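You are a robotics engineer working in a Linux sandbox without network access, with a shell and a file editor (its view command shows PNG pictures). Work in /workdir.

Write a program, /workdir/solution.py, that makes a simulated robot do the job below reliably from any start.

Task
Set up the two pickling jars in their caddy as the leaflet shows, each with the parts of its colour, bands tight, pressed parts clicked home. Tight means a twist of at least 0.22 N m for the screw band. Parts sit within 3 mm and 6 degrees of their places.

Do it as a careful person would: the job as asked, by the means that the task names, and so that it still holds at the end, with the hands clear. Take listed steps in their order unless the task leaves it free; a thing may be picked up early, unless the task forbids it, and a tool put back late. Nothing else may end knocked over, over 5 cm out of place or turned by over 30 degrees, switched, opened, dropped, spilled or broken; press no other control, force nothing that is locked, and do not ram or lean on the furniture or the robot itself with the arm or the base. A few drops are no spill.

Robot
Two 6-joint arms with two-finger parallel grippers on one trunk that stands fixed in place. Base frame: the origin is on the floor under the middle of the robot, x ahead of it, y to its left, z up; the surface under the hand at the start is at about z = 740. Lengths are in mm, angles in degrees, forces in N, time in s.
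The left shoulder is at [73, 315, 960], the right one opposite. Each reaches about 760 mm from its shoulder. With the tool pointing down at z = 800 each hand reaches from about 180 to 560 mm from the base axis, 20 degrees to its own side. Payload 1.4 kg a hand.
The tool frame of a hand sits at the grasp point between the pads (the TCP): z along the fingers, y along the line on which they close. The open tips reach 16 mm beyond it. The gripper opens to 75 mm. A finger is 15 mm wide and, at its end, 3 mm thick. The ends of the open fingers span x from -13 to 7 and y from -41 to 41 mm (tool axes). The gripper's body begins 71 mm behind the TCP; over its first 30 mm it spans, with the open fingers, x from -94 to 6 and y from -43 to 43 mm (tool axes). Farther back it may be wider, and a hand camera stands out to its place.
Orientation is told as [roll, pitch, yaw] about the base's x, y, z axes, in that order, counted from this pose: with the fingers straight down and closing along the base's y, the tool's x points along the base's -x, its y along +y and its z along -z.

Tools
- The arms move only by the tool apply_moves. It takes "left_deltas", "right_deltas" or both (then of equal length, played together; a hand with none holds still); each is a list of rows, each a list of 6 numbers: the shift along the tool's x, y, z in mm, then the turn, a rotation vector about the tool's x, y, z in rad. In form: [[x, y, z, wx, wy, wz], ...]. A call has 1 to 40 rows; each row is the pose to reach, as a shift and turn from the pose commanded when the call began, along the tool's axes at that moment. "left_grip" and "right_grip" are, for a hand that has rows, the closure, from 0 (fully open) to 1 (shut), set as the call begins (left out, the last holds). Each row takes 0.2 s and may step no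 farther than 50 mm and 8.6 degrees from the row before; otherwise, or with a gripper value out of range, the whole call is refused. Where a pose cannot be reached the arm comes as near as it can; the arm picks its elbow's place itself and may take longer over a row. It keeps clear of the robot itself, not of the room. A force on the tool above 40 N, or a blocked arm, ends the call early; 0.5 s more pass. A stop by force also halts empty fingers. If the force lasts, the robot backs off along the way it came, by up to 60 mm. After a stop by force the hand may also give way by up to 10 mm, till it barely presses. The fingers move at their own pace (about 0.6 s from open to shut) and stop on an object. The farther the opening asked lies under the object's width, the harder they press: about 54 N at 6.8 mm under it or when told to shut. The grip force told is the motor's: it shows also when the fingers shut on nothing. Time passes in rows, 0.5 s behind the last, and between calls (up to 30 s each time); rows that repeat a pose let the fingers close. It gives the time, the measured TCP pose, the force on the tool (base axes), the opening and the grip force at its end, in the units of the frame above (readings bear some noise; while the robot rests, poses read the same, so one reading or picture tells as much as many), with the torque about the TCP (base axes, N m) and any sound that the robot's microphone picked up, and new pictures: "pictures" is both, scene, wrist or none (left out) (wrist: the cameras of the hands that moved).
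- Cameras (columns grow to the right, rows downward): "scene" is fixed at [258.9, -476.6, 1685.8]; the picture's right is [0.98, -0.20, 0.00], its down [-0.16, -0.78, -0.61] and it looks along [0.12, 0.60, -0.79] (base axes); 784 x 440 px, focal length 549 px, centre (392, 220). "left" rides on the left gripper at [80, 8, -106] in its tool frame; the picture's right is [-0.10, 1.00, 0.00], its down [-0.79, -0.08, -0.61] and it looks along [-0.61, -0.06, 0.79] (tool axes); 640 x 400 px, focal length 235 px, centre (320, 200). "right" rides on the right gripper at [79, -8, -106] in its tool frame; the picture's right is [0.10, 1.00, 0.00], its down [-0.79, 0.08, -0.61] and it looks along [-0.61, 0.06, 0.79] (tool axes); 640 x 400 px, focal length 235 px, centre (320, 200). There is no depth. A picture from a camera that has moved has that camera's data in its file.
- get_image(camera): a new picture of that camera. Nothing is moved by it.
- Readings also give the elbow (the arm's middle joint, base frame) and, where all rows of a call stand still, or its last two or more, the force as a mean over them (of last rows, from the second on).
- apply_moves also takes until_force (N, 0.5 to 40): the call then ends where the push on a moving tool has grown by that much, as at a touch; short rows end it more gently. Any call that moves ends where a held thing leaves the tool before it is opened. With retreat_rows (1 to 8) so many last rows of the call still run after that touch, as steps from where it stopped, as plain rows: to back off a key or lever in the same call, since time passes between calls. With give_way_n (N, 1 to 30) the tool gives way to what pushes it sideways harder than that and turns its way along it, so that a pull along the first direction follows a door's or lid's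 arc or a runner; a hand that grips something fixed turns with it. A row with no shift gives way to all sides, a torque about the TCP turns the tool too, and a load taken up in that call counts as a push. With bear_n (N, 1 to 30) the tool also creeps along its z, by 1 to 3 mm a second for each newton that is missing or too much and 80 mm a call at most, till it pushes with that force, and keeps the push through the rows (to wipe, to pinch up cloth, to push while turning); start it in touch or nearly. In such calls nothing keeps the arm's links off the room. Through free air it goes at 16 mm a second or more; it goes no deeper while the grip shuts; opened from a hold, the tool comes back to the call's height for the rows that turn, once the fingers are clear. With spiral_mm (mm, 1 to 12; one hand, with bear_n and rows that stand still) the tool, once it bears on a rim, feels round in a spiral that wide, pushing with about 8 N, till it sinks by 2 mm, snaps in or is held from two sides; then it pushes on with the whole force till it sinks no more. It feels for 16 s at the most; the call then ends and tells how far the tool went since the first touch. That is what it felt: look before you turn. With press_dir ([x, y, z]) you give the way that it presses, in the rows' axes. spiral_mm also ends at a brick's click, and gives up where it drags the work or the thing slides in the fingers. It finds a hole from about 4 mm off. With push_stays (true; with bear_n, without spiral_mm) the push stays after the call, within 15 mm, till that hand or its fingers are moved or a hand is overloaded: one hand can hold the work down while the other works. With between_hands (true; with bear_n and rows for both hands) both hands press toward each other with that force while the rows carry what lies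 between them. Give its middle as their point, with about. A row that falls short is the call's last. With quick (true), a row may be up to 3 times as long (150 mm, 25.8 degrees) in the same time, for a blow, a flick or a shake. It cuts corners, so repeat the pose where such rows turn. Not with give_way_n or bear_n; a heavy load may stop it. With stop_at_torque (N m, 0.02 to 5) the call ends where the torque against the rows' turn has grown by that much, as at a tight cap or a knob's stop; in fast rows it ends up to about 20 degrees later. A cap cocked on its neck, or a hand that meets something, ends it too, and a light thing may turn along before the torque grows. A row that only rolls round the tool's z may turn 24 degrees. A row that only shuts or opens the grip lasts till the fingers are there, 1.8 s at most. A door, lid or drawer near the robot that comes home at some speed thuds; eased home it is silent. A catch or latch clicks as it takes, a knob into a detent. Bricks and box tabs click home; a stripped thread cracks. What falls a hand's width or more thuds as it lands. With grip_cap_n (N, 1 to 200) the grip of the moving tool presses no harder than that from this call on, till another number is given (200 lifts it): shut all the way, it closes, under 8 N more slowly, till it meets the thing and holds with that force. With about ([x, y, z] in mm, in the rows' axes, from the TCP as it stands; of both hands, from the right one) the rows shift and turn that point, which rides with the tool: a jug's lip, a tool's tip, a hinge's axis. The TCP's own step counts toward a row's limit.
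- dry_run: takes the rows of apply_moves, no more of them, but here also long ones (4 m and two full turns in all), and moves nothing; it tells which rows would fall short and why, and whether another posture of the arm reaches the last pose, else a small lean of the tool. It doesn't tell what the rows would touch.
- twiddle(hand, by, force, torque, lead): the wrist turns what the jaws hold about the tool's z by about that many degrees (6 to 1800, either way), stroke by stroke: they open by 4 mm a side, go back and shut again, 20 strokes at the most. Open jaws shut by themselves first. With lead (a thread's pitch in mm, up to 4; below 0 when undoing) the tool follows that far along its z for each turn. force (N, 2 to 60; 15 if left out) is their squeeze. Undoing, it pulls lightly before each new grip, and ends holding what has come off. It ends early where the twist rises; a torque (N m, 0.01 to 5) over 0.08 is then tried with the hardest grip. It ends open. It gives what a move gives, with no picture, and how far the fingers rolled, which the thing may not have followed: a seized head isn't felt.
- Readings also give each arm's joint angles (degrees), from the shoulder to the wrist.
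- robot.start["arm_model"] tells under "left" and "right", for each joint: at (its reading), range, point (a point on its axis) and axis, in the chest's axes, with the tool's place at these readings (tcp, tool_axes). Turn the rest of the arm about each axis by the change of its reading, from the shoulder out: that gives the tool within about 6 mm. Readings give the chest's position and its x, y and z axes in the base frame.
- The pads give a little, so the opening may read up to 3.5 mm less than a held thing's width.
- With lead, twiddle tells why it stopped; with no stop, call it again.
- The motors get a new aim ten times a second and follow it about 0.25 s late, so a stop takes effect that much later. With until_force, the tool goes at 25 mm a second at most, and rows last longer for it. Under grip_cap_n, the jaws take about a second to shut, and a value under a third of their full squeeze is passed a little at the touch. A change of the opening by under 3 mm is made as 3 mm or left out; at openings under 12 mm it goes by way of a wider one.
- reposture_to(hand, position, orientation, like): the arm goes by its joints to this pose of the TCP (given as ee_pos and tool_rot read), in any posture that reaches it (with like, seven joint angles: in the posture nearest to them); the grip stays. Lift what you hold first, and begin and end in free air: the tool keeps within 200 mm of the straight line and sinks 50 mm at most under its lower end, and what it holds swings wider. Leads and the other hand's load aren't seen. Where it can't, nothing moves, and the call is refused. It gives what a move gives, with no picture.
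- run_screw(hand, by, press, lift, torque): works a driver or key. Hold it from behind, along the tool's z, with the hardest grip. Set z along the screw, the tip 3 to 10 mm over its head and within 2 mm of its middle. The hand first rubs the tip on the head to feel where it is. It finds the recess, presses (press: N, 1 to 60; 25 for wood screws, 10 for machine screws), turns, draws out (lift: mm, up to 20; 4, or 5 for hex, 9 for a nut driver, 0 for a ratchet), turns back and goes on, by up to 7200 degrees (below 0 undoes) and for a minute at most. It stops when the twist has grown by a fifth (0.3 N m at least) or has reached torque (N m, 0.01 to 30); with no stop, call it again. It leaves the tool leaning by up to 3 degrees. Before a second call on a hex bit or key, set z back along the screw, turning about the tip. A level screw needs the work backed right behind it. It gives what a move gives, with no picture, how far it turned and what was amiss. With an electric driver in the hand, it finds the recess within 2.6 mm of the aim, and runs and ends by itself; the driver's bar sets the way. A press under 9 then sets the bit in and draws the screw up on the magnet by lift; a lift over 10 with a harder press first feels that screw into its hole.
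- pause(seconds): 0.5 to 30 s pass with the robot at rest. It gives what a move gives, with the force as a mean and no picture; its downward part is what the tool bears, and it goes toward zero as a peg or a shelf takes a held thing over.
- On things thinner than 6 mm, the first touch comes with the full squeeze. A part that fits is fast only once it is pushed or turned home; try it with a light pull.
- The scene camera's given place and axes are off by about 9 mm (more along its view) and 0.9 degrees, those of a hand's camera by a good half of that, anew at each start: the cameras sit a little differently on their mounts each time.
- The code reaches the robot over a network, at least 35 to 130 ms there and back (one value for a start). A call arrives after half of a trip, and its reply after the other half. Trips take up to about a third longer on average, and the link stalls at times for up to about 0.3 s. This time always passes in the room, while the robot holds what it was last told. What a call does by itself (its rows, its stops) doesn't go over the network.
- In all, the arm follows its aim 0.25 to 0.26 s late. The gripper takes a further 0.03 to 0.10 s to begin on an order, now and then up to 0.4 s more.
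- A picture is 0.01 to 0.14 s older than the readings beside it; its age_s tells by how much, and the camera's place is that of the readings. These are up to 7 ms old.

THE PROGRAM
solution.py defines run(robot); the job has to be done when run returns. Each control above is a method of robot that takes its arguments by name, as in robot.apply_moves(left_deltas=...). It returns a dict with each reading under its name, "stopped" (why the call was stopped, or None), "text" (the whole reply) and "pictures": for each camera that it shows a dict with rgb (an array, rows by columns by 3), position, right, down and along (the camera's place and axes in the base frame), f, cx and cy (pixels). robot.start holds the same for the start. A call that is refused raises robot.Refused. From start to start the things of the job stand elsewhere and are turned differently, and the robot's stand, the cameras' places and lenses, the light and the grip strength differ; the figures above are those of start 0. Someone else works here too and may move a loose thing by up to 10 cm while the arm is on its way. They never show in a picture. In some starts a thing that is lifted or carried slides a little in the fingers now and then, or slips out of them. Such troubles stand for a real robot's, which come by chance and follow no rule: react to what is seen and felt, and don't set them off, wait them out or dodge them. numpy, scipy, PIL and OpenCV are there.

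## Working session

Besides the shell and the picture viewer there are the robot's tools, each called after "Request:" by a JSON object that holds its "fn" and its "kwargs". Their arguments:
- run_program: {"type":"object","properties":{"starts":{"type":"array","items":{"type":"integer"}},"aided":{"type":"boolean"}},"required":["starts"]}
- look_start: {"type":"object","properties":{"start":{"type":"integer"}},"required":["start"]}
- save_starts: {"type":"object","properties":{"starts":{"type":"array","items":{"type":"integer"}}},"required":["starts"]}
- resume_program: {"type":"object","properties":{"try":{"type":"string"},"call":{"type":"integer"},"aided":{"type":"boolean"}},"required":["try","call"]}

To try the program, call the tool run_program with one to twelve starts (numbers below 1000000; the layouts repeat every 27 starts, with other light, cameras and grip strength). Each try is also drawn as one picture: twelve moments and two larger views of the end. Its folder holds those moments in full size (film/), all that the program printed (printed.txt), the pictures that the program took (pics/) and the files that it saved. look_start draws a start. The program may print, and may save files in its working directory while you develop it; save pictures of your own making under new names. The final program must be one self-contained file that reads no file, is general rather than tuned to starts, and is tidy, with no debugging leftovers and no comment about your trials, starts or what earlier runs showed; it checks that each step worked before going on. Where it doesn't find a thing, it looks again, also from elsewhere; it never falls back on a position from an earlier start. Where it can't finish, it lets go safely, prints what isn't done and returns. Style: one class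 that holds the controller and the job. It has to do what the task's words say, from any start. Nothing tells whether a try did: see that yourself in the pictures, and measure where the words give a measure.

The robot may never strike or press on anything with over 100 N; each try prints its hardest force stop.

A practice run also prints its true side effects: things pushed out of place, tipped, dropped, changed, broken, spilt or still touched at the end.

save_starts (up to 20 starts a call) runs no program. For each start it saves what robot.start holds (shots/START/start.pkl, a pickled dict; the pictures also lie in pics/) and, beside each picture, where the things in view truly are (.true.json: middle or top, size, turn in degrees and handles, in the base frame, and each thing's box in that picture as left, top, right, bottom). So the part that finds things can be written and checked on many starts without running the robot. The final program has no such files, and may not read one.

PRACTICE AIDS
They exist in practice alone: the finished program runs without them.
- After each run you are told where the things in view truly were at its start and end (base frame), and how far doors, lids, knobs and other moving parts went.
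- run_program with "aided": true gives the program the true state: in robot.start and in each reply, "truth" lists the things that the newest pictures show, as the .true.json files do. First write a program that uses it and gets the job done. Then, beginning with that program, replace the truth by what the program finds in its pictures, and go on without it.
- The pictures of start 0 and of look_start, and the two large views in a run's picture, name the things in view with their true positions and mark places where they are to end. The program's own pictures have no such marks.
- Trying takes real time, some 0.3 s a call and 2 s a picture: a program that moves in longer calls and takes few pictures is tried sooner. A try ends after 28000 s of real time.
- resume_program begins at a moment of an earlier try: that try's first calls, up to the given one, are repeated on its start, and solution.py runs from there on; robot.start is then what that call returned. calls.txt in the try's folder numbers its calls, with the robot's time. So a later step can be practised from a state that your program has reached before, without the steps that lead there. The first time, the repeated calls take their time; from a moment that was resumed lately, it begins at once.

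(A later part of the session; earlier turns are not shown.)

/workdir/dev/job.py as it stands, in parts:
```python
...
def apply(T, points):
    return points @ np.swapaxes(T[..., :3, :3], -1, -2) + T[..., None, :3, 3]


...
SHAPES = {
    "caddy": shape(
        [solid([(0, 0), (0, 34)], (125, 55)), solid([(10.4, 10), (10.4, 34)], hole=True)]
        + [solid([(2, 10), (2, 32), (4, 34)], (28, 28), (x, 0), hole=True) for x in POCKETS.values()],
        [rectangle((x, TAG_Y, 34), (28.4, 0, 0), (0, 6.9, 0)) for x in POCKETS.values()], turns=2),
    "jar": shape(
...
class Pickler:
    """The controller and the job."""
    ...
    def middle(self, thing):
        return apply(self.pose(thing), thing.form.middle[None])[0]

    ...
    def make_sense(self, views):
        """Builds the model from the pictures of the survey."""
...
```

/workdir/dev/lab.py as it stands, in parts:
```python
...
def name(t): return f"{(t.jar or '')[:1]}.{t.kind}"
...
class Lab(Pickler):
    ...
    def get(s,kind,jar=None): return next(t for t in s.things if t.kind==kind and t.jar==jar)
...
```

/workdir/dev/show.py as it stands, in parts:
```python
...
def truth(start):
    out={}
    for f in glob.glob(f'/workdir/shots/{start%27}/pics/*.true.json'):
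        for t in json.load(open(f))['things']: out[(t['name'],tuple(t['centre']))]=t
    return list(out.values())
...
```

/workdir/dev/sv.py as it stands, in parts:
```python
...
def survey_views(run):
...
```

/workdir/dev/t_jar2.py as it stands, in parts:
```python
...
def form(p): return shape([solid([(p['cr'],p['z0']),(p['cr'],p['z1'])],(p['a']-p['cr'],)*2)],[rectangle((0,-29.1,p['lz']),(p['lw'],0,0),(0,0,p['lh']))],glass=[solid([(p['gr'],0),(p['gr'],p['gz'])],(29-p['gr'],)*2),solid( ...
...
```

```bash
cd /workdir; cat src/h_work.py
```

```text
    # ------------------------------------------------------------ taking

    def hold(self, arm, thing):
        """Makes a thing ride with the tool in the model, with its axis midway between the pads."""
        local, rates = self.relative(arm, thing)
        rows = rates @ self.covariance
        self.covariance[thing.slot], self.covariance[:, thing.slot] = rows, rows.T
        to_thing, skew = adjoint(inverse(local) @ frame(PAD)), abs(np.degrees(local[1, 2]))
        self.covariance[thing.slot, thing.slot] = rows @ rates.T + to_thing @ doubt((0.4, 2, 0.4), (2 + skew, 1, 1)) @ to_thing.T
        thing.parent, thing.local, thing.snags, arm.held = arm, local, 0, thing
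        thing.loose = to_thing @ doubt((3, 0, 3), (skew / 2, 5, 0)) @ to_thing.T
        sideways = local[1, :3]
        points = np.array([[0, 0, apply(inverse(local), PAD[None])[0, 2] + z] for z in (-18, 18)])
        rates = np.c_[[sideways] * 2, np.cross(points, sideways)] / 0.25
        self.correct(arm, thing, Record(A=local, H=rates.T @ rates, b=-rates.T @ apply(local, points)[:, 1] / 0.25))

    def sight(self, arm, thing):
        """Takes a picture that must not belie a thing's place."""
        if not self.confirm(self.look(arm), thing):
            raise Mishap("it isn't seen where it was")

    def close_on(self, arm, thing, grasp):
        """Brings the pads to their place on a part, and shuts them."""
        self.settle(arm, self.pose(thing) @ grasp, 1.0, 0.9)
        self.grip(arm, 0, PARTS[thing.kind].squeeze)
        if not -8 < arm.opening - thing.width < 3:
            thing.misses += 1
            raise Mishap("the fingers missed it")
        self.hold(arm, thing)

    def pick(self, arm, thing, grasp):
        """Comes down on a part from above and grips it."""
        planned, opening = self.pose(thing) @ grasp, min(thing.width + (10 if thing.parent else 16), OPEN)
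        self.send(arm, [arm.command] * 2, opening)
        self.travel(arm, raised(planned, 35))
        self.sight(arm, thing)
        tool = self.pose(thing) @ grasp
        q = self.joints_to(arm, raised(tool, np.array([0, 15, 30])))
        gap = self.clearance(arm, q, hand_balls(opening), [thing], [None] + ancestors(thing.parent)).min()
        if gap < 1 or length(pose_to_step(inverse(planned) @ tool) / [15, 15, 15, 0.3, 0.3, 0.3]) > 1:
            raise Mishap("things stand otherwise than planned")
        self.settle(arm, raised(tool, 30), 3, 10)
        self.glide(arm, raised(tool, 5))
        self.sight(arm, thing)
        self.close_on(arm, thing, grasp)

    def lift(self, arm, rise):
        arm.load = -PARTS[arm.held.kind].weight * UP
        self.glide(arm, raised(self.pose(arm), rise))
        self.sight(arm, arm.held)

    # ------------------------------------------------------------ placing

    def seat_of(self, thing):
        """The thing that a part belongs on, and its pose there."""
        part = PARTS[thing.kind]
        support = next(t for t in self.things if t.kind == part.on and (t is self.caddy or t.jar == thing.jar))
        return support, frame((POCKETS[thing.jar] if thing.kind == "jar" else 0, 0, part.height))

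    def offset(self, thing):
        """A part's pose, counted from its seat."""
        support, seat = self.seat_of(thing)
        return inverse(self.pose(support) @ seat) @ self.pose(thing)

    def seated(self, thing):
        """Whether a part is in its seat, though perhaps not yet pressed or screwed home."""
        T, part = self.offset(thing), PARTS[thing.kind]
        aside = length(apply(T, thing.form.middle[None])[0, :2])
        if thing.kind in FASTENED:
            return thing.fast or aside < 4.5 and -5 < T[2, 3] < max(part.rest + 3, part.depth - 3) and tilt(T) < 11
        return (aside < (2.8 if part.push else 2.3) and -4 < T[2, 3] < 2.8 + part.rest * (thing.parent in self.arms)
                and tilt(T) < 5.5 and not (thing.form.turns and T[0, 0] < np.cos(0.1)))

    def aim(self, arm, seat, planned):
        """The tool's pose that brings the held thing to a seat; a round thing is turned as planned."""
        local = arm.held.local
        if not arm.held.form.turns:
            R = (inverse(seat) @ planned @ local)[:3, :3]
            seat = seat @ standing(np.arctan2(R[1, 0] - R[0, 1], R[0, 0] + R[1, 1]))
        return seat @ inverse(local)

    def pushing(self, arm, force, twist=0.0):
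        """The command that presses the held thing down where it is."""
        middle = apply(self.pose(arm.held), arm.held.form.middle[None])[0]
        return arm.q + arm.bias + self.yielding(arm, -force * UP, middle, twist)

    def relax(self, arm):
        """Takes the command back to where the arm is, so that it presses on nothing."""
        self.send(arm, np.linspace(arm.command, arm.q + arm.bias, 4)[1:])

    def jostle(self, thing):
        """Takes into the model that work on a part may have shifted its jar in the pocket, and the caddy."""
        for other in ancestors(self.seat_of(thing)[0]):
            shift, turn = {"jar": (0.4, 0.8), "caddy": (0.3, 0.1)}.get(other.kind, (0, 0))
            self.covariance[other.slot, other.slot] += doubt((shift, shift, 0), (0, 0, turn))

    def bear(self, arm, force):
        """Lets the held thing sink under a light push."""
        goal = self.pushing(arm, force)
        self.send(arm, [*np.linspace(arm.command, goal, 4)[1:], goal, goal])
        self.relax(arm)

    def let_go(self, arm, spare):
        thing, arm.held, arm.load = arm.held, None, np.zeros(3)
        self.grip(arm, min(thing.width + spare, OPEN))

    def set_down(self, arm, spot, planned):
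        """Sets the held part on a free spot of the table."""
        thing = arm.held
        self.travel(arm, raised(self.aim(arm, spot, planned), 25))
        self.confirm(self.look(arm), thing)
        self.settle(arm, raised(self.aim(arm, spot, planned), 6), 3, 3)
        self.settle(arm, raised(self.aim(arm, spot, planned), -0.5), 3, 1.5, 2)
        self.bear(arm, 1)
        self.put_on_table(thing, frame((self.pose(thing) - spot)[:3, 3] * [1, 1, 0]) @ spot, 2, 5)
        thing.upset = abs(tilt(spot) - PARTS[thing.kind].tilts[0]) > 1
        self.let_go(arm, 16)
        self.withdraw(arm)
        if thing.upset:
            self.lose(thing)
        else:
            self.sight(arm, thing)

    def insert(self, arm, planned):
        """Lines the held part up over the mouth of its seat and lowers it in."""
        thing, part = arm.held, PARTS[arm.held.kind]
        support, seat = self.seat_of(thing)

        def over(height):
            return self.aim(arm, self.pose(support) @ seat @ frame(height * UP), planned)

        def line_up(height):
            for _ in range(4):
                self.settle(arm, over(height), 0.7, 1.5)
                self.sight(arm, thing)
                if length(self.offset(thing)[:2, 3]) < 0.9:
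                    break

        def sink(height):
            self.glide(arm, over(height), 5)
            for force in (3, 6):
                if self.offset(thing)[2, 3] > height + 3:
                    self.bear(arm, force)
                    self.jostle(thing)
            return self.offset(thing)[2, 3] < height + 3

        before = self.pose(support)[:3, 3]
        self.travel(arm, over(part.depth + 18))
        view = self.look(arm)
        if not self.confirm(view, self.caddy) or length(self.pose(support)[:3, 3] - before) > 15:
            raise Mishap("its seat isn't where it was")
        if not self.confirm(view, thing):
            raise Mishap("it isn't seen between the fingers")
        for _ in range(4):
            self.settle(arm, over(part.depth + 9), 2, 4)
            line_up(part.depth + 3.5)
            steps = np.linspace(max(part.depth - 8, part.rest), part.rest, 1 + int(part.depth - part.rest) // 10)
            if all(sink(height) for height in steps):
                if part.push:
                    self.bear(arm, part.push)
                else:
                    line_up(part.rest)
                return
        raise Mishap("it doesn't go in")

    def leave(self, arm):
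        """Lets go of a part in its seat, and looks how it sits."""
        thing = arm.held
        (support, seat), T = self.seat_of(thing), self.offset(thing)
        height = min(T[2, 3], PARTS["band"].rest) if thing.kind == "band" and not thing.fast else 0
        self.attach(thing, support, seat @ frame([*np.clip(T[:2, 3], -1, 1), height], spin(2, heading(T[:3, 0]))),
                    doubt((1, 1, 1.5), (1.5, 1.5, 2 * bool(thing.form.turns))), doubt((3, 3, 5), (5, 5, 0)))
        thing.upset = False
        self.jostle(thing)
        self.let_go(arm, 10)
        self.withdraw(arm)
        self.confirm(self.look(arm), thing)
        thing.misses = int(not thing.seen)

    def pin(self, thing):
        """Takes into the model that a part which is home has only a little play."""
        support, seat = self.seat_of(thing)
        play = 2.0 if thing.kind in ("weight", "bell") else 0.7 if thing.kind == "jar" else 0.4
        H = np.linalg.inv(doubt((play, play, 0.3), (0.4, 0.4, 1.5 if thing.form.turns else 1e3)))
        home = seat if thing.form.turns else seat @ standing(heading(self.offset(thing)[:3, 0]))
        self.correct(support, thing, Record(A=home, H=H, b=np.zeros(6)))
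        thing.loose, thing.done = doubt((1, 1, 0), (0, 0, 2)) * (thing.kind == "jar"), True

    # ------------------------------------------------------------ fastening

    def press(self, arm):
        """Presses on the held part, harder each time, until it clicks."""
        self.grip(arm, 0, 45)
        for force in (12, 17, 22, 26, 30):
            ramp_up = np.linspace(arm.q + arm.bias, self.pushing(arm, force), 6)
            self.send(arm, [*ramp_up[1:], *ramp_up[[-1, -1]], *ramp_up[-2::-2], ramp_up[0]])
            if arm.held.fast:
                break
        self.relax(arm)

    def swing(self, arm, band, sense):
        """The postures of a turn about a band's axis, as far as the way is clear."""
        support, seat = self.seat_of(band)
        axis = self.pose(support) @ seat
        tools = axis @ standing(sense * np.radians(np.arange(2.5, 101, 2.5))) @ inverse(axis) @ self.pose(arm)
        q = self.joints_to(arm, tools)
        gap = self.clearance(arm, q, hand_balls(OPEN), [band], ancestors(support))
        spare = np.min([joint_margin(arm.geometry, q) - 0.08, (gap - 6) / 200, 0.8 - abs(q[:, 4]), 1.8 - abs(q[:, 5])], axis=0)
        return q[np.logical_and.accumulate((spare > 0) | (np.diff(spare, append=-9) > 0.001) & (gap > 2))]

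    def tight(self, arm):
        """Twists the held band with a bounded torque, and tells whether it stands up to that."""
        for turn in range(10):
            goal = self.pushing(arm, 3, -TIGHT - 0.2)
            self.send(arm, [(arm.command + goal) / 2, goal, goal, goal])
            twist = arm.moment[2]
            if twist > TIGHT or turn > 2 and twist < 0.15:
                break
        self.relax(arm)
        return twist > TIGHT

    def tighten(self, arm):
        """Screws the held band down, stroke by stroke."""
        band = arm.held
        support, seat = self.seat_of(band)
        for _ in range(20):
            q = self.swing(arm, band, -1)
            if len(q) > 2:
                lead = self.pushing(arm, 3) - arm.q + FRICTION * np.clip(np.diff(q, axis=0, prepend=[arm.q]) / 0.004, -1, 1)
                self.send(arm, np.linspace(arm.command, arm.q + lead[0], 3)[1:])
                if self.send(arm, q + lead, stop_at_torque=0.15)["stopped"] or arm.moment[2] > 0.15:
                    band.fast = self.tight(arm)
                    if band.fast:
                        return
                    continue
                self.relax(arm)
            pitch, height = np.radians(lean(inverse(band.local))), self.offset(band)[2, 3]
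            self.attach(band, support, seat @ frame(height * UP), doubt((0.4, 0.4, 1.5), (1, 1, 0)), doubt((2, 2, 3), 2))
            self.jostle(band)
            self.let_go(arm, OPEN)
            q = self.swing(arm, band, 1)
            if len(q) < 6:
                raise Mishap("there is no room to turn it")
            self.follow(arm, q[::-4][::-1], 20)
            self.sight(arm, band)
            tool = inverse(self.pose(band)) @ self.pose(arm)
            self.close_on(arm, band, hand_pose(pad_height(band, pitch) * UP, heading(tool[:3, 1]) - np.pi / 2, pitch))
        raise Mishap("it doesn't get tight")
```

```bash
cd /workdir; cat src/i_job.py; cat dev/lab.py
```

```text
    # ------------------------------------------------------------ the steps

    def peek(self, arm, x, y, z, yaw, pitch):
        """A picture from a pose that is given for the left arm and mirrored for the right one."""
        self.travel(arm, hand_pose((x, y * arm.outward, z), np.radians(yaw) * arm.outward, np.radians(pitch)))
        return self.new_view(arm, self.robot.get_image(camera=arm.side)["pictures"][arm.side])

    def survey(self):
        """Looks over the table with both hands and builds the model."""
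        for arm in self.arms:
            self.park(arm)
        views = []
        for shift in (0, 45):
            views += [self.peek(arm, x, y + shift, z + shift / 2, *rest) for arm in self.arms for x, y, z, *rest in INNER_VIEWS]
            self.map_table(views)
            self.return_to_present()
            for arm in self.arms[::-1]:
                end = (arm.outward * MAP[self.on_table(MAP) > 0][:, 1]).max() if len(self.table_edges) else 0
                views += [self.peek(arm, x, np.clip(end - 130, 300, y) - shift, *rest) for x, y, *rest in OUTER_VIEWS]
            self.make_sense(views)
            self.return_to_present()
            if self.caddy.known:
                return self.seek(self.caddy)

    def search(self, thing, everywhere):
        """Looks for a missing thing where it was last, and then, if asked, all over the table."""
        cells = MAP[20:51:30, 10::22].reshape(-1, 3)
        cells = sorted(cells[self.on_table(cells) > 0], key=lambda cell: -cell[1] * self.active.outward)
        last = [thing.local[:3, 3]] * 3 if thing.local[2, 3] else []
        eyes = []
        for point in last + cells * (everywhere or not last):
            if not thing.known:
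                self.inspect(point, eyes)
        thing.sought = True

    def find_label(self, jar):
        """Looks at a jar's doubtful faces until it is clear which one bears the label."""
        def appeal(eye):
            way = apply(inverse(self.pose(jar)), eye[None])[0] - LABEL[2] * UP
            facing = spin(2, np.arange(4) * np.pi / 2) @ [0, -1, 0] @ way / length(way)
            return 3 * (ramp(facing, 0.25, 0.55) * ramp(jar.faces, -1.5, 0)).sum()

        eyes = []
        while not self.face_label(jar) and len(eyes) < 3 and jar.known:
            self.inspect(self.pose(jar)[:3, 3] + LABEL[2] * UP, eyes, appeal)

    def identify(self, thing):
        """Finds out from two close pictures how a fallen part lies."""
        eyes = []
        views = [self.inspect(self.middle(thing), eyes) for _ in range(2)]
        poses = frame([*self.middle(thing)[:2], TABLE]) @ stances(thing.kind, True)
        scores = np.zeros(len(poses))
        for view in views:
            self.recall(view)
            for i, pose in enumerate(poses):
                self.put_on_table(thing, pose, 3, 8)
                A, rates = self.relative(view.arm.camera, thing)
                fitted = fit(view, thing.form, thing.shade, A, A, rates @ self.covariance @ rates.T,
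                             lambda points, A: self.visible(view, thing, points, A))
                scores[i] += fitted.merit if fitted else 0
        self.put_on_table(thing, poses[scores.argmax()], 3, 8)
        thing.upset = abs(tilt(thing.local) - PARTS[thing.kind].tilts[0]) > 1
        for view in views:
            self.recall(view)
            self.observe(view, thing)
        self.return_to_present()

    def seek(self, thing):
        """Makes sure of the places of the caddy and of a part, and looks briefly for whatever else is missing."""
        needed = [self.caddy] + ancestors(thing)
        for other in (self.caddy, thing):
            eyes = []
            for _ in range(3):
                if other.known and other.misses and other.parent not in self.arms:
                    self.confirm(self.inspect(self.middle(other), eyes), other)
        for lost in self.missing():
            if lost in needed or not lost.sought:
                self.search(lost, lost in needed)
        if thing.known and thing.upset and thing.parent is None:
            self.identify(thing)
        if thing.kind == "jar" and thing.parent is None:
            self.find_label(thing)
        if not thing.known or not self.caddy.known:
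            raise DeadEnd("it can't be found")

    def advance(self, thing, away=False):
        """Takes a part one leg further on its way, and fastens it once it is in its seat."""
        part = PARTS[thing.kind]
        if thing.fast:
            return self.leave(thing.parent) if thing.parent in self.arms else self.pin(thing)
        self.seek(thing)
        arm, seated = thing.parent, self.seated(thing)
        if arm not in self.arms:
            if seated and thing.kind not in FASTENED:
                return self.pin(thing)
            leg, rise = self.plan(thing, away), part.depth - part.rest + 15 if thing.parent else 35
            if np.isinf(leg.cost):
                raise DeadEnd("there is no way to take it there")
            arm = leg.arm
            self.pick(arm, thing, leg.grasp)
            if not seated:
                self.lift(arm, rise)
        if not seated:
            if thing.kind == "jar":
                self.face_label(thing)
            leg = self.plan(thing, away or thing.snags > 1)
            if np.isinf(leg.cost):
                raise Mishap("it can't be taken on with this grasp")
            if leg.spot is not None:
                return self.set_down(arm, leg.spot, leg.tool)
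            self.insert(arm, leg.tool)
        if thing.kind in FASTENED and not thing.fast and abs(lean(self.pose(arm))) < 63:
            (self.tighten if thing.kind == "band" else self.press)(arm)
        self.leave(arm)

    def recover(self):
        """After a mishap: finds out what the hand holds, leaves it if it stands firm, and takes the hand clear."""
        arm = self.active
        self.relax(arm)
        thing = arm.held
        if thing:
            thing.snags += 1
            self.grip(arm, 0, PARTS[thing.kind].squeeze)
            gone, T = arm.opening < thing.width - 9, self.offset(thing)
            if self.seated(thing) or gone and length(T[:2, 3]) < 15 and tilt(T) < 15:
                self.leave(arm)
            elif gone:
                self.lose(thing)
                self.let_go(arm, 10)
        elif arm.shut:
            self.grip(arm, min(arm.opening + 10, OPEN))
        self.withdraw(arm)

    def persist(self, label, action, finished, attempts):
        """Repeats an action until it is finished, and recovers from each mishap on the way."""
        for arm in self.arms:
            arm.shunned = []
        for _ in range(attempts):
            if finished():
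                break
            try:
                action()
            except DeadEnd as mishap:
                print(f"{label}: {mishap}")
                break
            except (Mishap, self.robot.Refused) as mishap:
                print(f"{label}: {mishap}")
                self.active.shunned.append(self.active.goal)
                for _ in range(3):
                    with suppress(Mishap, self.robot.Refused):
                        self.recover()
                        break

    def put_away(self, thing):
        leg = self.plan(thing, away=True)
        if np.isinf(leg.cost):
            raise DeadEnd("there is no place to put it down")
        self.set_down(thing.parent, leg.spot, leg.tool)

    def handle(self, thing, early=False):
        """Works on a part until it is home or, if early, until it lies within easy reach; ends with empty hands."""
        def finished():
            return not (thing.parent in self.arms or thing.known and self.barred(thing)) if early else thing.done

        self.persist(title(thing), lambda: self.advance(thing, early), finished, 6 if early else 16)
        self.persist(title(thing), lambda: self.put_away(thing), lambda: thing.parent not in self.arms, 4)

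    def steps(self):
        """The parts in the leaflet's order, step by step, those of the farther jar first."""
        pockets = {colour: apply(self.pose(self.caddy), np.array([[x, 0, 0]]))[0] for colour, x in POCKETS.items()}
        for kind in STACK:
            pair = [thing for thing in self.things if thing.kind == kind]
            if kind in PLAIN:
                pair.sort(key=lambda thing: thing.local[1, 3])
                for thing, colour in zip(pair, sorted(COLOURS, key=lambda colour: pockets[colour][1])):
                    thing.jar = colour
            yield sorted(pair, key=lambda thing: -pockets[thing.jar][0])
        yield [self.tamper]

    def work(self):
        self.persist("survey", self.survey, lambda: self.caddy.known, 3)
        steps = list(self.steps()) if self.caddy.known else []
        self.order = sum(steps, [])
        for thing in self.order[:1:-1]:
            self.handle(thing, early=True)
        for step in steps:
            for thing in step * 2:
                if not any(arm.held for arm in self.arms):
                    self.handle(thing)
            if not all(thing.done for thing in step):
                break
        for arm in self.arms:
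            self.persist("withdrawing", lambda: self.park(arm), lambda: not arm.out, 4)
        left = [title(thing) for thing in self.things if thing.kind in PARTS and not thing.done]
        print("Not done: " + ", ".join(left) if left else "Both jars are set up.")


def run(robot):
    Pickler(robot).work()
"""Development wrapper: logs, keeps pictures with overlays, pickles the state for resume_program."""
import os
os.environ['OMP_NUM_THREADS']=os.environ['OPENBLAS_NUM_THREADS']='1'
import sys, pickle, time, traceback, zlib
sys.path.insert(0,'/workdir/dev')
from show import *
class Counter:
    def __init__(s,robot,n=0): s.r=robot; s.n=n; s.start=robot.start; s.Refused=robot.Refused; s.last=None; s.t=0
    def __getattr__(s,name):
        f=getattr(s.r,name)
        def g(**kw):
            s.n+=1; rep=f(**kw); s.last=rep; s.t=rep.get("t",s.t)
            extra=[l for l in rep['text'].split('\n') if not l.startswith(('t:','left_','right_','chest','left joints','right joints','stops so far'))]
            if extra and name!='get_image': log(f'   [{s.n}]',' | '.join(extra)[:300])
            return rep
        return g
def log(*a):
    with open('log.txt','a') as f: print(*a,file=f)
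def name(t): return f"{(t.jar or '')[:1]}.{t.kind}"
def off(c,t):
    T=c.offset(t); return f"{T[:3,3].round(1)} tilt {np.degrees(np.arccos(min(T[2,2],1))):.1f}"
def traced(fn):
    def g(s,*a,**k):
        n=s.robot.n; r=getattr(Pickler,fn)(s,*a,**k); arm=s.active
        if fn!='settle' or s.verbose>1: log(f'  {fn} [{n}-{s.robot.n}]',*[x for x in a if isinstance(x,(int,float))],'off '+off(s,arm.held) if arm.held and length(s.offset(arm.held)[:3,3])<70 else '','F',arm.force.round(1),'Mz',arm.moment[2],'w',arm.opening,*([r] if isinstance(r,(bool,np.bool_)) else []))
        return r
    return g
class Lab(Pickler):
    verbose=1
    def state(s):
        r=s.robot; s.robot=None; s.calls=r.n; F=[t.form for t in s.things]
        for t in s.things: t.form=None
        b=pickle.dumps(s); s.robot=r
        for t,f in zip(s.things,F): t.form=f
        return b
    def save(s,tag): open(f'state_{s.robot.n}.pkl','wb').write(s.state()); log(f'== {tag} at call {s.robot.n} t {s.robot.t} real {time.time()%1e5:.0f}')
    @staticmethod
    def thaw(b):
        s=pickle.loads(b)
        for t in s.things: t.form=SHAPES[t.kind]
        for a in s.arms: a.fingers.form=SHAPES['fingers']
        if not hasattr(s,"chance"): s.chance=np.random.default_rng(0)
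        if not hasattr(s,"order"): s.order=[]
        for t in s.things:
            for k,v in dict(upset=False,snags=0,righting=False,width=PARTS[t.kind].width if t.kind in PARTS else 0).items(): t.__dict__.setdefault(k,v)
        for a in s.arms:
            a.geometry.limits[2,0]=np.radians(-71)
            for k,v in dict(shut=False,goal=np.zeros(6),shunned=[]).items(): a.__dict__.setdefault(k,v)
        return s
    @staticmethod
    def load(run,n,robot):
        s=Lab.thaw(open(glob.glob(f'/workdir/runs/{run}/state_{n}.pkl')[0],'rb').read()); s.robot=Counter(robot,s.calls); return s
    def new_view(s,arm,picture):
        if s.robot is not None and hasattr(s.robot,'n'):
            pic=dict(picture); pic['rgb']=cv2.imencode('.png',pic['rgb'])[1]
            pickle.dump((zlib.compress(s.state(),1),arm.side,pic),open(f'look_{s.robot.n}.pkl','wb'))
        return super().new_view(arm,picture)
    def look(s,arm):
        was=[t.known for t in s.things]; v=super().look(arm); n=s.robot.n
        tcp=s.pose(arm)[:3,3]; near=[t for t in s.things if t.seen is False or t.seen and length(apply(s.pose(t),t.form.middle[None])[0]-tcp)<90]
        log(f'   look {n}:',*[f"{name(t)}{'' if t.seen else '!'}({t.fitted.count},{t.fitted.coloured:.2f},{t.fitted.support:.2f})" for t in near if t.fitted], *(['off',off(s,arm.held)] if arm.held and length(s.offset(arm.held)[:3,3])<70 else []),
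            *[f"{'FOUND' if t.known else 'LOST'} {name(t)} {s.pose(t)[:3,3].round()}" for t,w in zip(s.things,was) if t.known!=w])
        return v
    def glide(s,arm,goal,*a,**k):
        rep=super().glide(arm,goal,*a,**k); T=s.pose(arm)
        if s.verbose>1: log(f'    glide {s.robot.n} miss',T[:3,3]-goal[:3,3],np.degrees(length(pose_to_step(inverse(T)@goal)[3:])).round(1),'F',arm.force)
        return rep
    def plan(s,thing,away=False):
        t=time.process_time(); leg=super().plan(thing,away); T=s.pose(thing)@leg.grasp
        f=lambda T:f"{T[:3,3].round()} yaw {np.degrees(heading(T[:3,1]))-90:.0f} lean {np.degrees(np.arctan2(T[2,0],-T[2,2])):.0f}"
        if not getattr(s,'quiet',0): log(f' plan {name(thing)} {leg.arm.side} cost {leg.cost:.1f} {f(T) if not leg.arm.held else "held"} -> {"RELAY" if leg.spot is not None else "seat"} {f(leg.tool)} ({time.process_time()-t:.1f}s)')
        return leg
    def survey(s):
        if s.caddy.known: return
        super().survey(); log('survey missing',[name(t) for t in s.missing()],'table',s.table_edges[:,2],*[f'{name(t)}{s.pose(t)[:2,3].round()}' for t in s.things],[t.faces.round(1) for t in s.things[:2]])
    def handle(s,thing,early=False):
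        if not (early and any(t.done for t in s.things)): super().handle(thing,early)
    def barred(s,thing):
        q=getattr(s,'quiet',0); s.quiet=True; r=super().barred(thing); s.quiet=q
        if r: log('BARRED',name(thing))
        return r
    def identify(s,thing):
        super().identify(thing); log(f'IDENTIFIED [{s.robot.n}]',name(thing),s.middle(thing).round(),'tilt',tilt(thing.local).round(),'yaw',np.degrees(heading(thing.local[:3,2])).round())
    def steps(s):
        if s.order: return [s.order[i:i+2] for i in range(0,len(s.order),2)]
        return super().steps()
    def advance(s,thing,away=False):
        s.save(name(thing))
        try: return super().advance(thing,away)
        except Mishap as e: log(f'MISHAP [{s.robot.n}] {name(thing)}: {e}',[f.name for f in traceback.extract_tb(e.__traceback__)][2:]); raise
    def pin(s,thing): log(f' DONE {name(thing)} {off(s,thing)}',thing.faces.round(1) if thing.kind=='jar' else ''); super().pin(thing)
    def inspect(s,point,*a): log('  inspect',point.round()); return super().inspect(point,*a)
    def get(s,kind,jar=None): return next(t for t in s.things if t.kind==kind and t.jar==jar)
    def work(s):
        super().work(); s.save('end'); log('cpu',time.process_time())
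    for fn in ('bear','press','tight','tighten','leave','close_on','insert','set_down','recover','settle'): locals()[fn]=traced(fn)
def replay(run,n):
    b,side,pic=pickle.load(open(glob.glob(f'/workdir/runs/{run}/look_{n}.pkl')[0],'rb')); c=Lab.thaw(zlib.decompress(b)); pic['rgb']=cv2.imdecode(pic['rgb'],1)
    arm=c.arms[SIDES.index(side)]; v=c.new_view(arm,pic); return c,arm,v
```

```bash
cd /workdir; cat dev/sv.py dev/A.txt dev/B.txt dev/sum.sh build.sh dev/ed.py; cat dev/show.py; ls runs | tail -40; cat solution.py
```

```text
# sv.py RUN : replays the survey of a Lab run with the present code, draws overlays
from lab import *
def survey_views(run):
    first=min(int(f.split('_')[-1][:-4]) for f in glob.glob(f'/workdir/runs/{run}/state_*.pkl'))
    ns=sorted(n for n in (int(f.split('_')[-1][:-4]) for f in glob.glob(f'/workdir/runs/{run}/look_*.pkl')) if n<=first)
    c=None; views=[]
    for n in ns:
        b,side,pic=pickle.load(open(f'/workdir/runs/{run}/look_{n}.pkl','rb')); s=Lab.thaw(zlib.decompress(b)); pic['rgb']=cv2.imdecode(pic['rgb'],1)
        if c is None:
            c=s
            for a in c.arms: a.green=np.array([0,-.18,4.7])
            for t in c.things: t.sought=False
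        i=SIDES.index(side); a=c.arms[i]; c.assume(a,s.arms[i].q,s.arms[i].slack); a.opening=s.arms[i].opening
        views.append(c.new_view(a,pic))
    return c,views
if __name__=='__main__':
    run=sys.argv[1]; c,views=survey_views(run); c.make_sense(views); compare(c,truth(int(run.split('start')[1])))
    print([name(t) for t in c.missing()],*[f'{name(t)}{c.pose(t)[:2,3].round()}' for t in c.things])
    ims=[]
    for v in views: c.observe_all(v); ims.append(overlay(c,v,1))
    sheet(ims,3)
025_start0 025_start2 025_start4 025_start6 026_start8 026_start10 026_start12 026_start14 026_start16 027_start18 027_start20 027_start22 027_start24 027_start26
025_start1 025_start3 025_start5 025_start7 026_start9 026_start11 024_start13 026_start15 027_start17 024_start19 027_start21 027_start23 024_start25
#!/bin/sh
# sum.sh RUN : mishaps and oddities of each start
for d in /workdir/runs/$1_start*; do echo "#### $(basename $d) $(tail -2 $d/log.txt | tr '\n' ' ') | $(tail -1 $d/printed.txt)"; grep -E 'MISHAP|LOST|FOUND|out of reach|stopped|survey missing \[.[^]]|heard.*(thud|crack)' $d/log.txt | sed -E 's/^ +look ([0-9]+):.*((LOST|FOUND).*)/  look \1 \2/; s/ table \[.*//; s/; the commanded pose is now the measured one//' | cut -c1-${2:-170} | head -${3:-25}; done
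#!/bin/sh
cat /workdir/src/[a-z]_*.py > /workdir/dev/job.py
def sub(f,a,b,n=1):
    s=open(f'/workdir/src/{f}.py').read(); assert s.count(a)>=1,(f,a); assert n==0 or s.count(a)==n,(f,a,s.count(a)); open(f'/workdir/src/{f}.py','w').write(s.replace(a,b))
def between(f,a,b,new):
    s=open(f'/workdir/src/{f}.py').read(); i=s.index(a); j=s.index(b,i+1) if b else len(s); open(f'/workdir/src/{f}.py','w').write(s[:i]+new+s[j:])
import numpy as np, cv2, json, glob
import job; from job import *
np.set_printoptions(precision=2,suppress=True,linewidth=200)
def overlay(c,view,k=2,gamma=.75):
    cam=c.recall(view); im=cv2.resize((255*(view.rgb/255.)**gamma).astype(np.uint8),None,fx=k,fy=k,interpolation=cv2.INTER_CUBIC)
    def dots(uv,col):
        for p in uv: cv2.circle(im,tuple(np.rint((p+.5)*k-.5).astype(int).tolist()),1 if k>2 else 0,col,-1)
    for t in c.things+([view.arm.fingers] if view.opening>74 else []):
        if getattr(t,'known',True):
            A=inverse(cam)@c.pose(t); eye=inverse(A)[:3,3]
            X,_=edges(view,t.form,A); ok=c.visible(view,t,X,A)
            dots(project(view,apply(A,X[ok])),{True:(0,255,255),False:(255,0,0),None:(255,255,0)}[getattr(t,'seen',True)])
    if c.leaflet is not None:
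        X=np.vstack([np.linspace(a,b,50) for a,b in zip(LEAFLET,np.roll(LEAFLET,1,0))]); P=apply(inverse(cam)@c.leaflet,X); dots(project(view,P[in_sight(view,P)]),(0,0,255))
    X=MAP[abs(c.on_table(MAP))<5] if len(c.table_edges) else MAP[0,:0]; P=apply(inverse(cam),X); dots(project(view,P[in_sight(view,P)]),(255,0,255))
    return np.ascontiguousarray(im[::-1,::-1])
def sheet(ims,cols,path='/workdir/v/a.png'):
    ims=list(ims)
    while len(ims)%cols: ims.append(ims[0]*0)
    cv2.imwrite(path,np.vstack([np.hstack(ims[i:i+cols]) for i in range(0,len(ims),cols)])[...,::-1])
NAMES={'jar caddy':('caddy',None),'cabbage jar':('jar','purple'),'carrot jar':('jar','orange'),'pickle weight':('weight',None),'float bell':('bell',None),'wooden tamper':('tamper',None),'screw band':('band',None),'airlock rest':('block',None)}
for col in COLOURS:
    for n,k in (('jar lid','lid'),('grommet','grommet'),('airlock','airlock'),('dust cap','cap')): NAMES[f'{col} {n}']=(k,col)
def truth(start):
    out={}
    for f in glob.glob(f'/workdir/shots/{start%27}/pics/*.true.json'):
        for t in json.load(open(f))['things']: out[(t['name'],tuple(t['centre']))]=t
    return list(out.values())
def compare(c,things):
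    A=[];B=[];N=[];Y=[]
    for t in things:
        if t['name'] not in NAMES: print('??',t['name']); continue
        cand=[x for x in c.things if x.known and (x.kind,None if x.kind in PLAIN else x.jar)==NAMES[t['name']]]
        if not cand: print('MISSING',t['name'],t['centre']); continue
        mids=[apply(c.pose(x),x.form.middle[None])[0] for x in cand]; i=np.argmin([length(m-t['centre']) for m in mids])
        if length(mids[i]-t['centre'])>45: print('WRONG',t['name'],t['centre'],mids[i]); continue
        A.append(mids[i]);B.append(t['centre']);N.append(t['name']); T=c.pose(cand[i])
        if cand[i].kind in('jar','caddy','airlock'): Y.append((t['name'],np.degrees(heading(-T[:3,2] if cand[i].kind=='airlock' else T[:3,0]))-t['yaw'],cand[i].faces.round(1).tolist() if cand[i].kind=='jar' else ''))
    A=np.array(A)[:,:2]@[1,1j];B=np.array(B)[:,:2]@[1,1j]; a=np.angle(np.sum((B-B.mean())*np.conj(A-A.mean()))); E=abs((A-A.mean())*np.exp(1j*a)-(B-B.mean()))
    print(f'  shift {abs(A.mean()-B.mean()):.1f} rot {np.degrees(a):.2f} rms {np.sqrt((E**2).mean()):.2f} max {E.max():.1f} {N[E.argmax()]};',*[f'{n.split()[0][:3]}.{n.split()[-1][:3]} {(y+np.degrees(a)+180)%360-180:.0f}{f}' for n,y,f in Y])
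020_start1
020_start4
021_start1
021_start4
022_start1
022_start2
023_start1
024_start1
024_start13
024_start19
024_start2
024_start25
024_start3
024_start6
024_start7
025_start0
025_start1
025_start2
025_start3
025_start4
025_start5
025_start6
025_start7
025_start8
026_start10
026_start11
026_start12
026_start14
026_start15
026_start16
026_start8
026_start9
027_start17
027_start18
027_start20
027_start21
027_start22
027_start23
027_start24
027_start26
import sys; sys.path.insert(0,'/workdir/dev')
from lab import *
def run(robot):
    c=Lab(Counter(robot)); c.persist("survey", c.survey, lambda: c.caddy.known, 3); c.save('survey')
```

```bash
cd /workdir; ./build.sh; cd dev; time python sv.py 027_start23; python - <<'E'
from show import *
for t in truth(23): print(t['name'],t['centre'],t.get('yaw'),t.get('tilt'))
E
```

```text
  shift 4.8 rot -0.22 rms 3.59 max 7.1 carrot jar; jar.cad 1 cab.jar -2[4.0, 0.0, -4.0, -4.0] car.jar -180[0.0, -4.0, 0.1, 0.0] pur.air 0
[] p.jar[690. 162.] o.jar[ 375. -567.] p.weight[488. 289.] o.weight[ 498. -349.] p.lid[392. 182.] o.lid[ 360. -341.] p.band[411.  56.] o.band[305. -85.] p.grommet[314. 200.] o.grommet[ 644. -293.] p.airlock[ 372. -113.] o.airlock[ 335. -303.] p.bell[346.  31.] o.bell[ 364. -220.] p.cap[635. 248.] o.cap[ 580. -344.] .caddy[ 541. -110.] .tamper[ 307. -183.] .holder[ 307. -183.] .block[551. 155.] .block[ 553. -453.]
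jar caddy [545.0, -111.0, 757.0] -85.0 0
cabbage jar [690.0, 156.0, 791.0] 10.0 0
pickle weight [494.0, 283.0, 754.0] -173.0 0
purple jar lid [398.0, 179.0, 749.0] -99.0 0
float bell [353.0, 29.0, 755.0] -2.0 0
carrot jar [378.0, -561.0, 791.0] -104.0 0
pickle weight [501.0, -347.0, 754.0] -107.0 0
orange jar lid [365.0, -339.0, 749.0] 62.0 0
float bell [370.0, -220.0, 755.0] -3.0 0
wooden tamper [313.0, -182.0, 803.0] -105.0 0
screw band [417.0, 54.0, 747.0] 75.0 0
purple grommet [322.0, 196.0, 748.0] 4.0 0
purple airlock [406.0, -116.0, 756.0] 176.0 90
purple dust cap [638.0, 242.0, 747.0] 145.0 0
screw band [311.0, -85.0, 747.0] -48.0 0
orange grommet [646.0, -293.0, 748.0] -75.0 0
real	0m12.414s
user	0m11.995s
sys	0m0.244s
```

View /workdir/v/a.png

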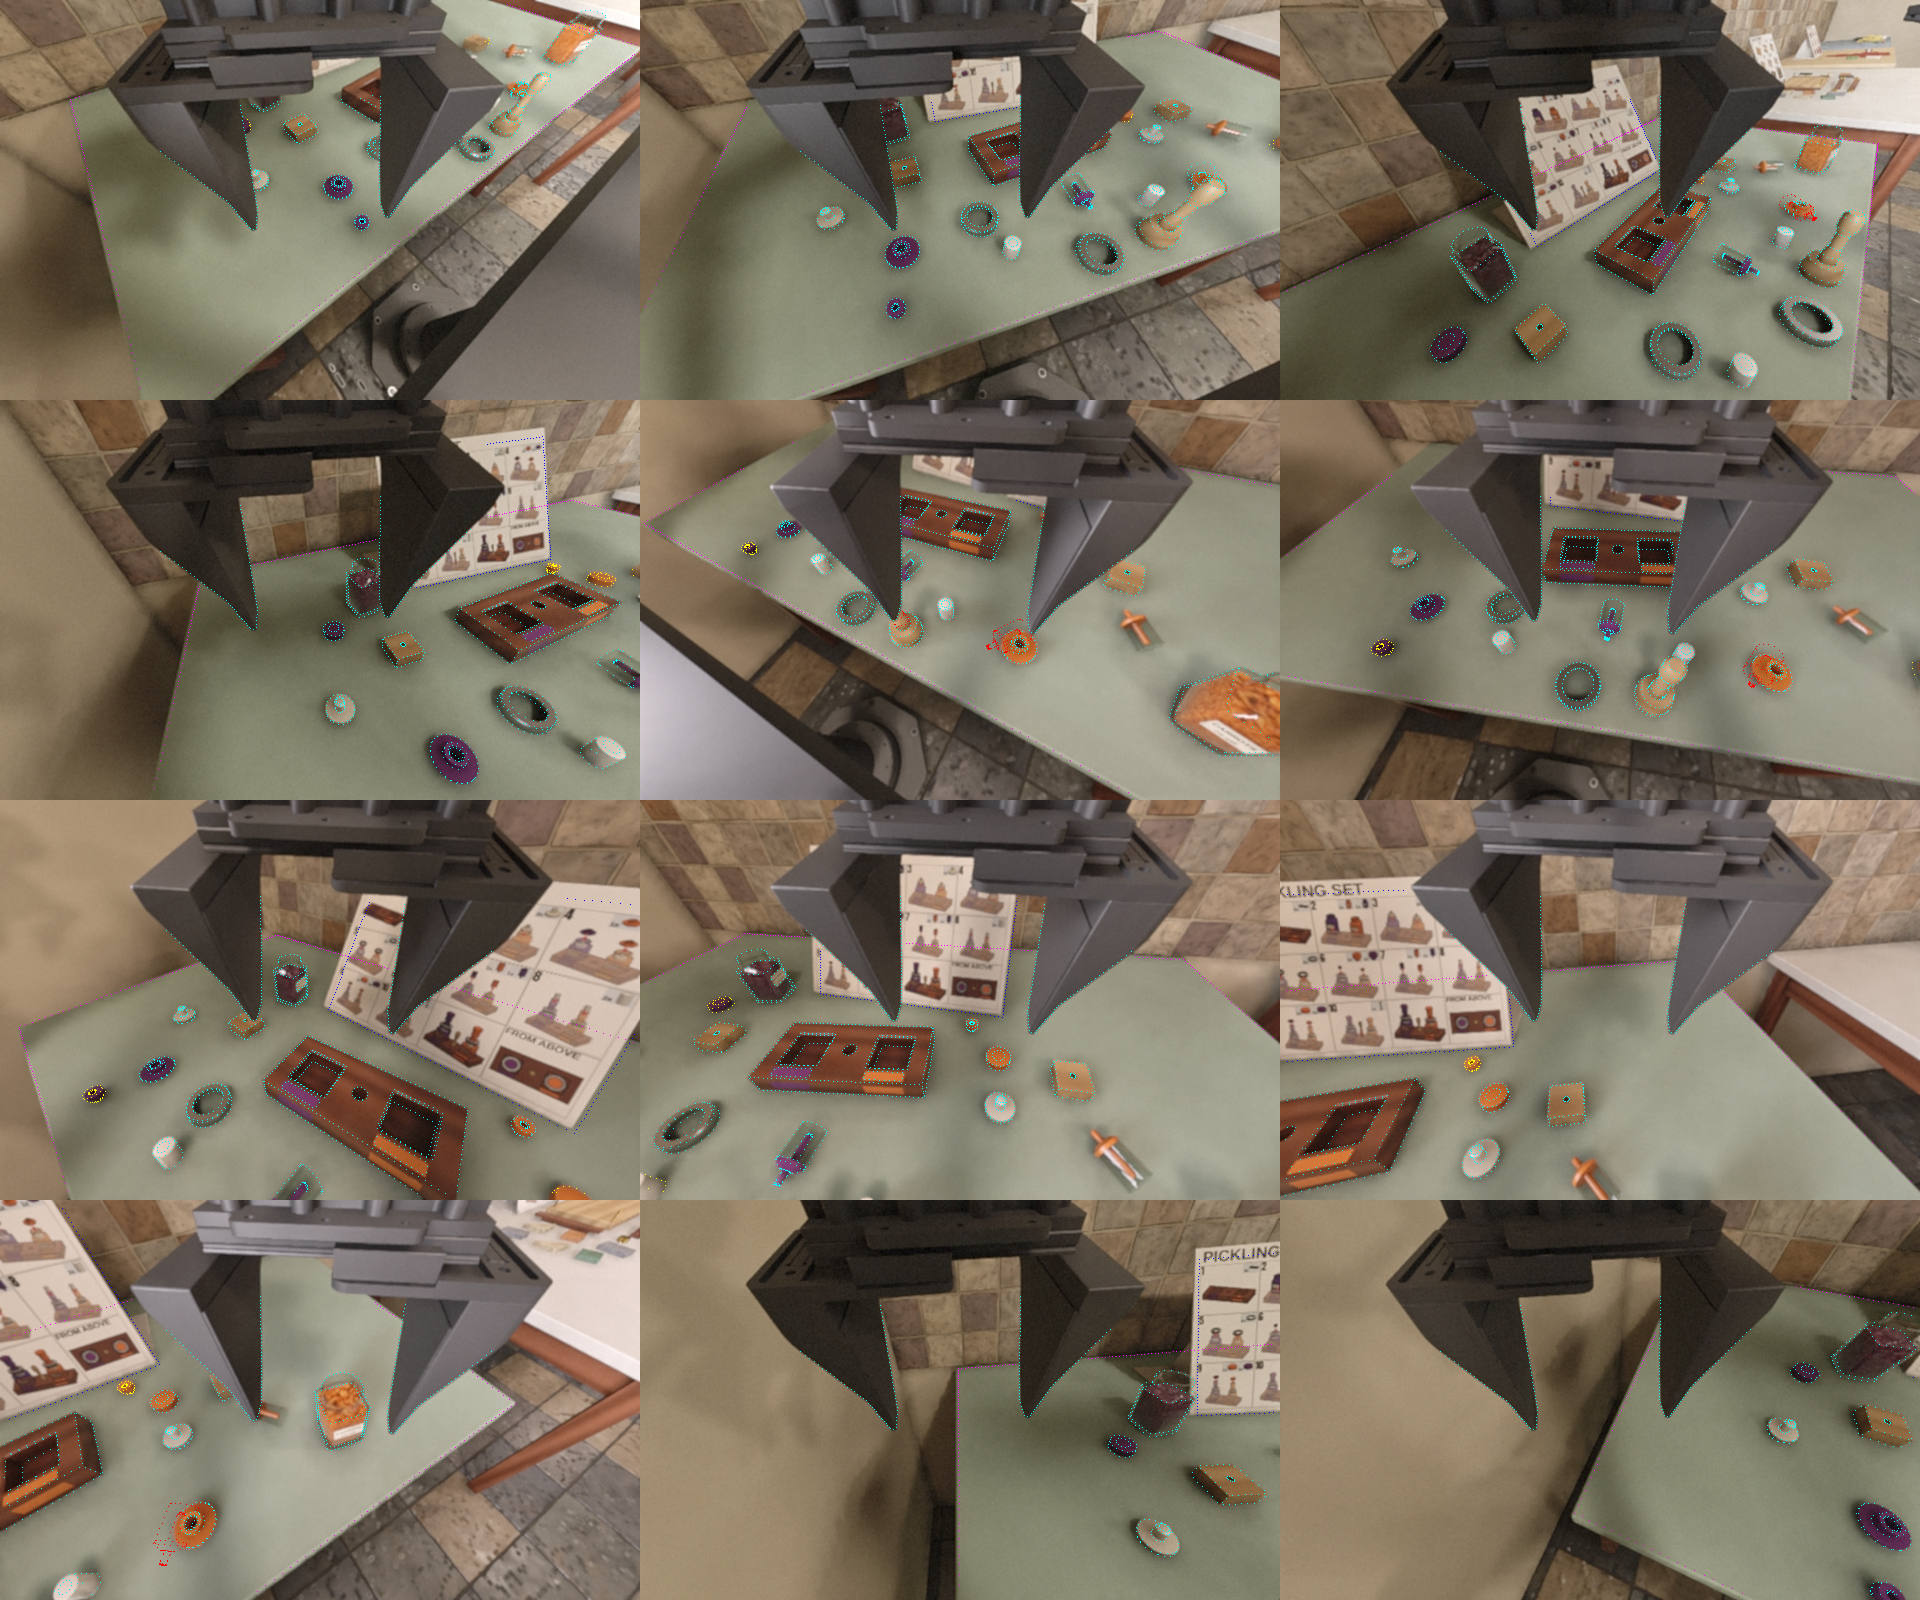

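```bash
cd /workdir/dev; cat > t1.py <<'E'
from sv import *
c,views=survey_views(sys.argv[1])
of=Pickler.find
def find(s,wanted,views):
    k=[t.known for t in s.things]
    of(s,wanted,views); print('found',[(name(t),s.middle(t)[:2].round().tolist()) for t,w in zip(s.things,k) if t.known and not w])
Lab.find=find
import job
osg=job.sightings
def sg(view,camera,form,colour,st,ign):
    r=osg(view,camera,form,colour,st,ign)
    if form is SHAPES['airlock'] and colour=='orange':
        for s in r: print('   sight',views.index(view),apply(s.pose,form.middle[None])[0].round(),round(s.overlap,2),round(s.shown,2),s.area)
    return r
job.sightings=sg
c.make_sense(views)
E
python t1.py 027_start23
```

```text
found [('p.jar', [690.0, 164.0]), ('o.jar', [376.0, -569.0]), ('p.weight', [489.0, 280.0]), ('o.weight', [496.0, -346.0]), ('p.band', [409.0, 59.0]), ('o.band', [304.0, -82.0]), ('p.bell', [347.0, 31.0]), ('o.bell', [362.0, -224.0]), ('.tamper', [307.0, -181.0]), ('.holder', [307.0, -181.0]), ('.block', [550.0, 153.0]), ('.block', [553.0, -452.0])]
   sight 0 [ 358. -322.  756.] 0.78 0.67 119
   sight 1 [ 367. -328.  756.] 0.66 0.5 140
   sight 1 [ 469. -467.  756.] 0.31 1.0 90
   sight 2 [ 361. -329.  756.] 0.74 1.0 294
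   sight 2 [ 464. -462.  756.] 0.32 1.0 47
   sight 4 [ 360. -344.  756.] 0.42 0.98 870
   sight 4 [ 459. -478.  756.] 0.39 1.0 203
   sight 5 [ 351. -327.  756.] 0.53 1.0 1037
   sight 6 [ 647. -289.  756.] 0.47 1.0 323
   sight 7 [ 580. -344.  756.] 0.63 1.0 437
   sight 7 [ 646. -289.  756.] 0.4 1.0 90
   sight 8 [ 460. -480.  756.] 0.47 0.84 377
   sight 8 [ 579. -345.  756.] 0.65 1.0 581
   sight 8 [ 648. -298.  756.] 0.43 1.0 141
   sight 9 [ 360. -342.  756.] 0.43 1.0 1391
   sight 9 [ 577. -346.  756.] 0.77 1.0 402
   sight 9 [ 636. -302.  756.] 0.4 1.0 135
found [('p.lid', [392.0, 182.0]), ('o.lid', [360.0, -341.0]), ('p.grommet', [313.0, 200.0]), ('o.grommet', [644.0, -293.0]), ('p.airlock', [402.0, -115.0]), ('o.airlock', [360.0, -315.0]), ('p.cap', [635.0, 248.0]), ('o.cap', [580.0, -345.0])]
```

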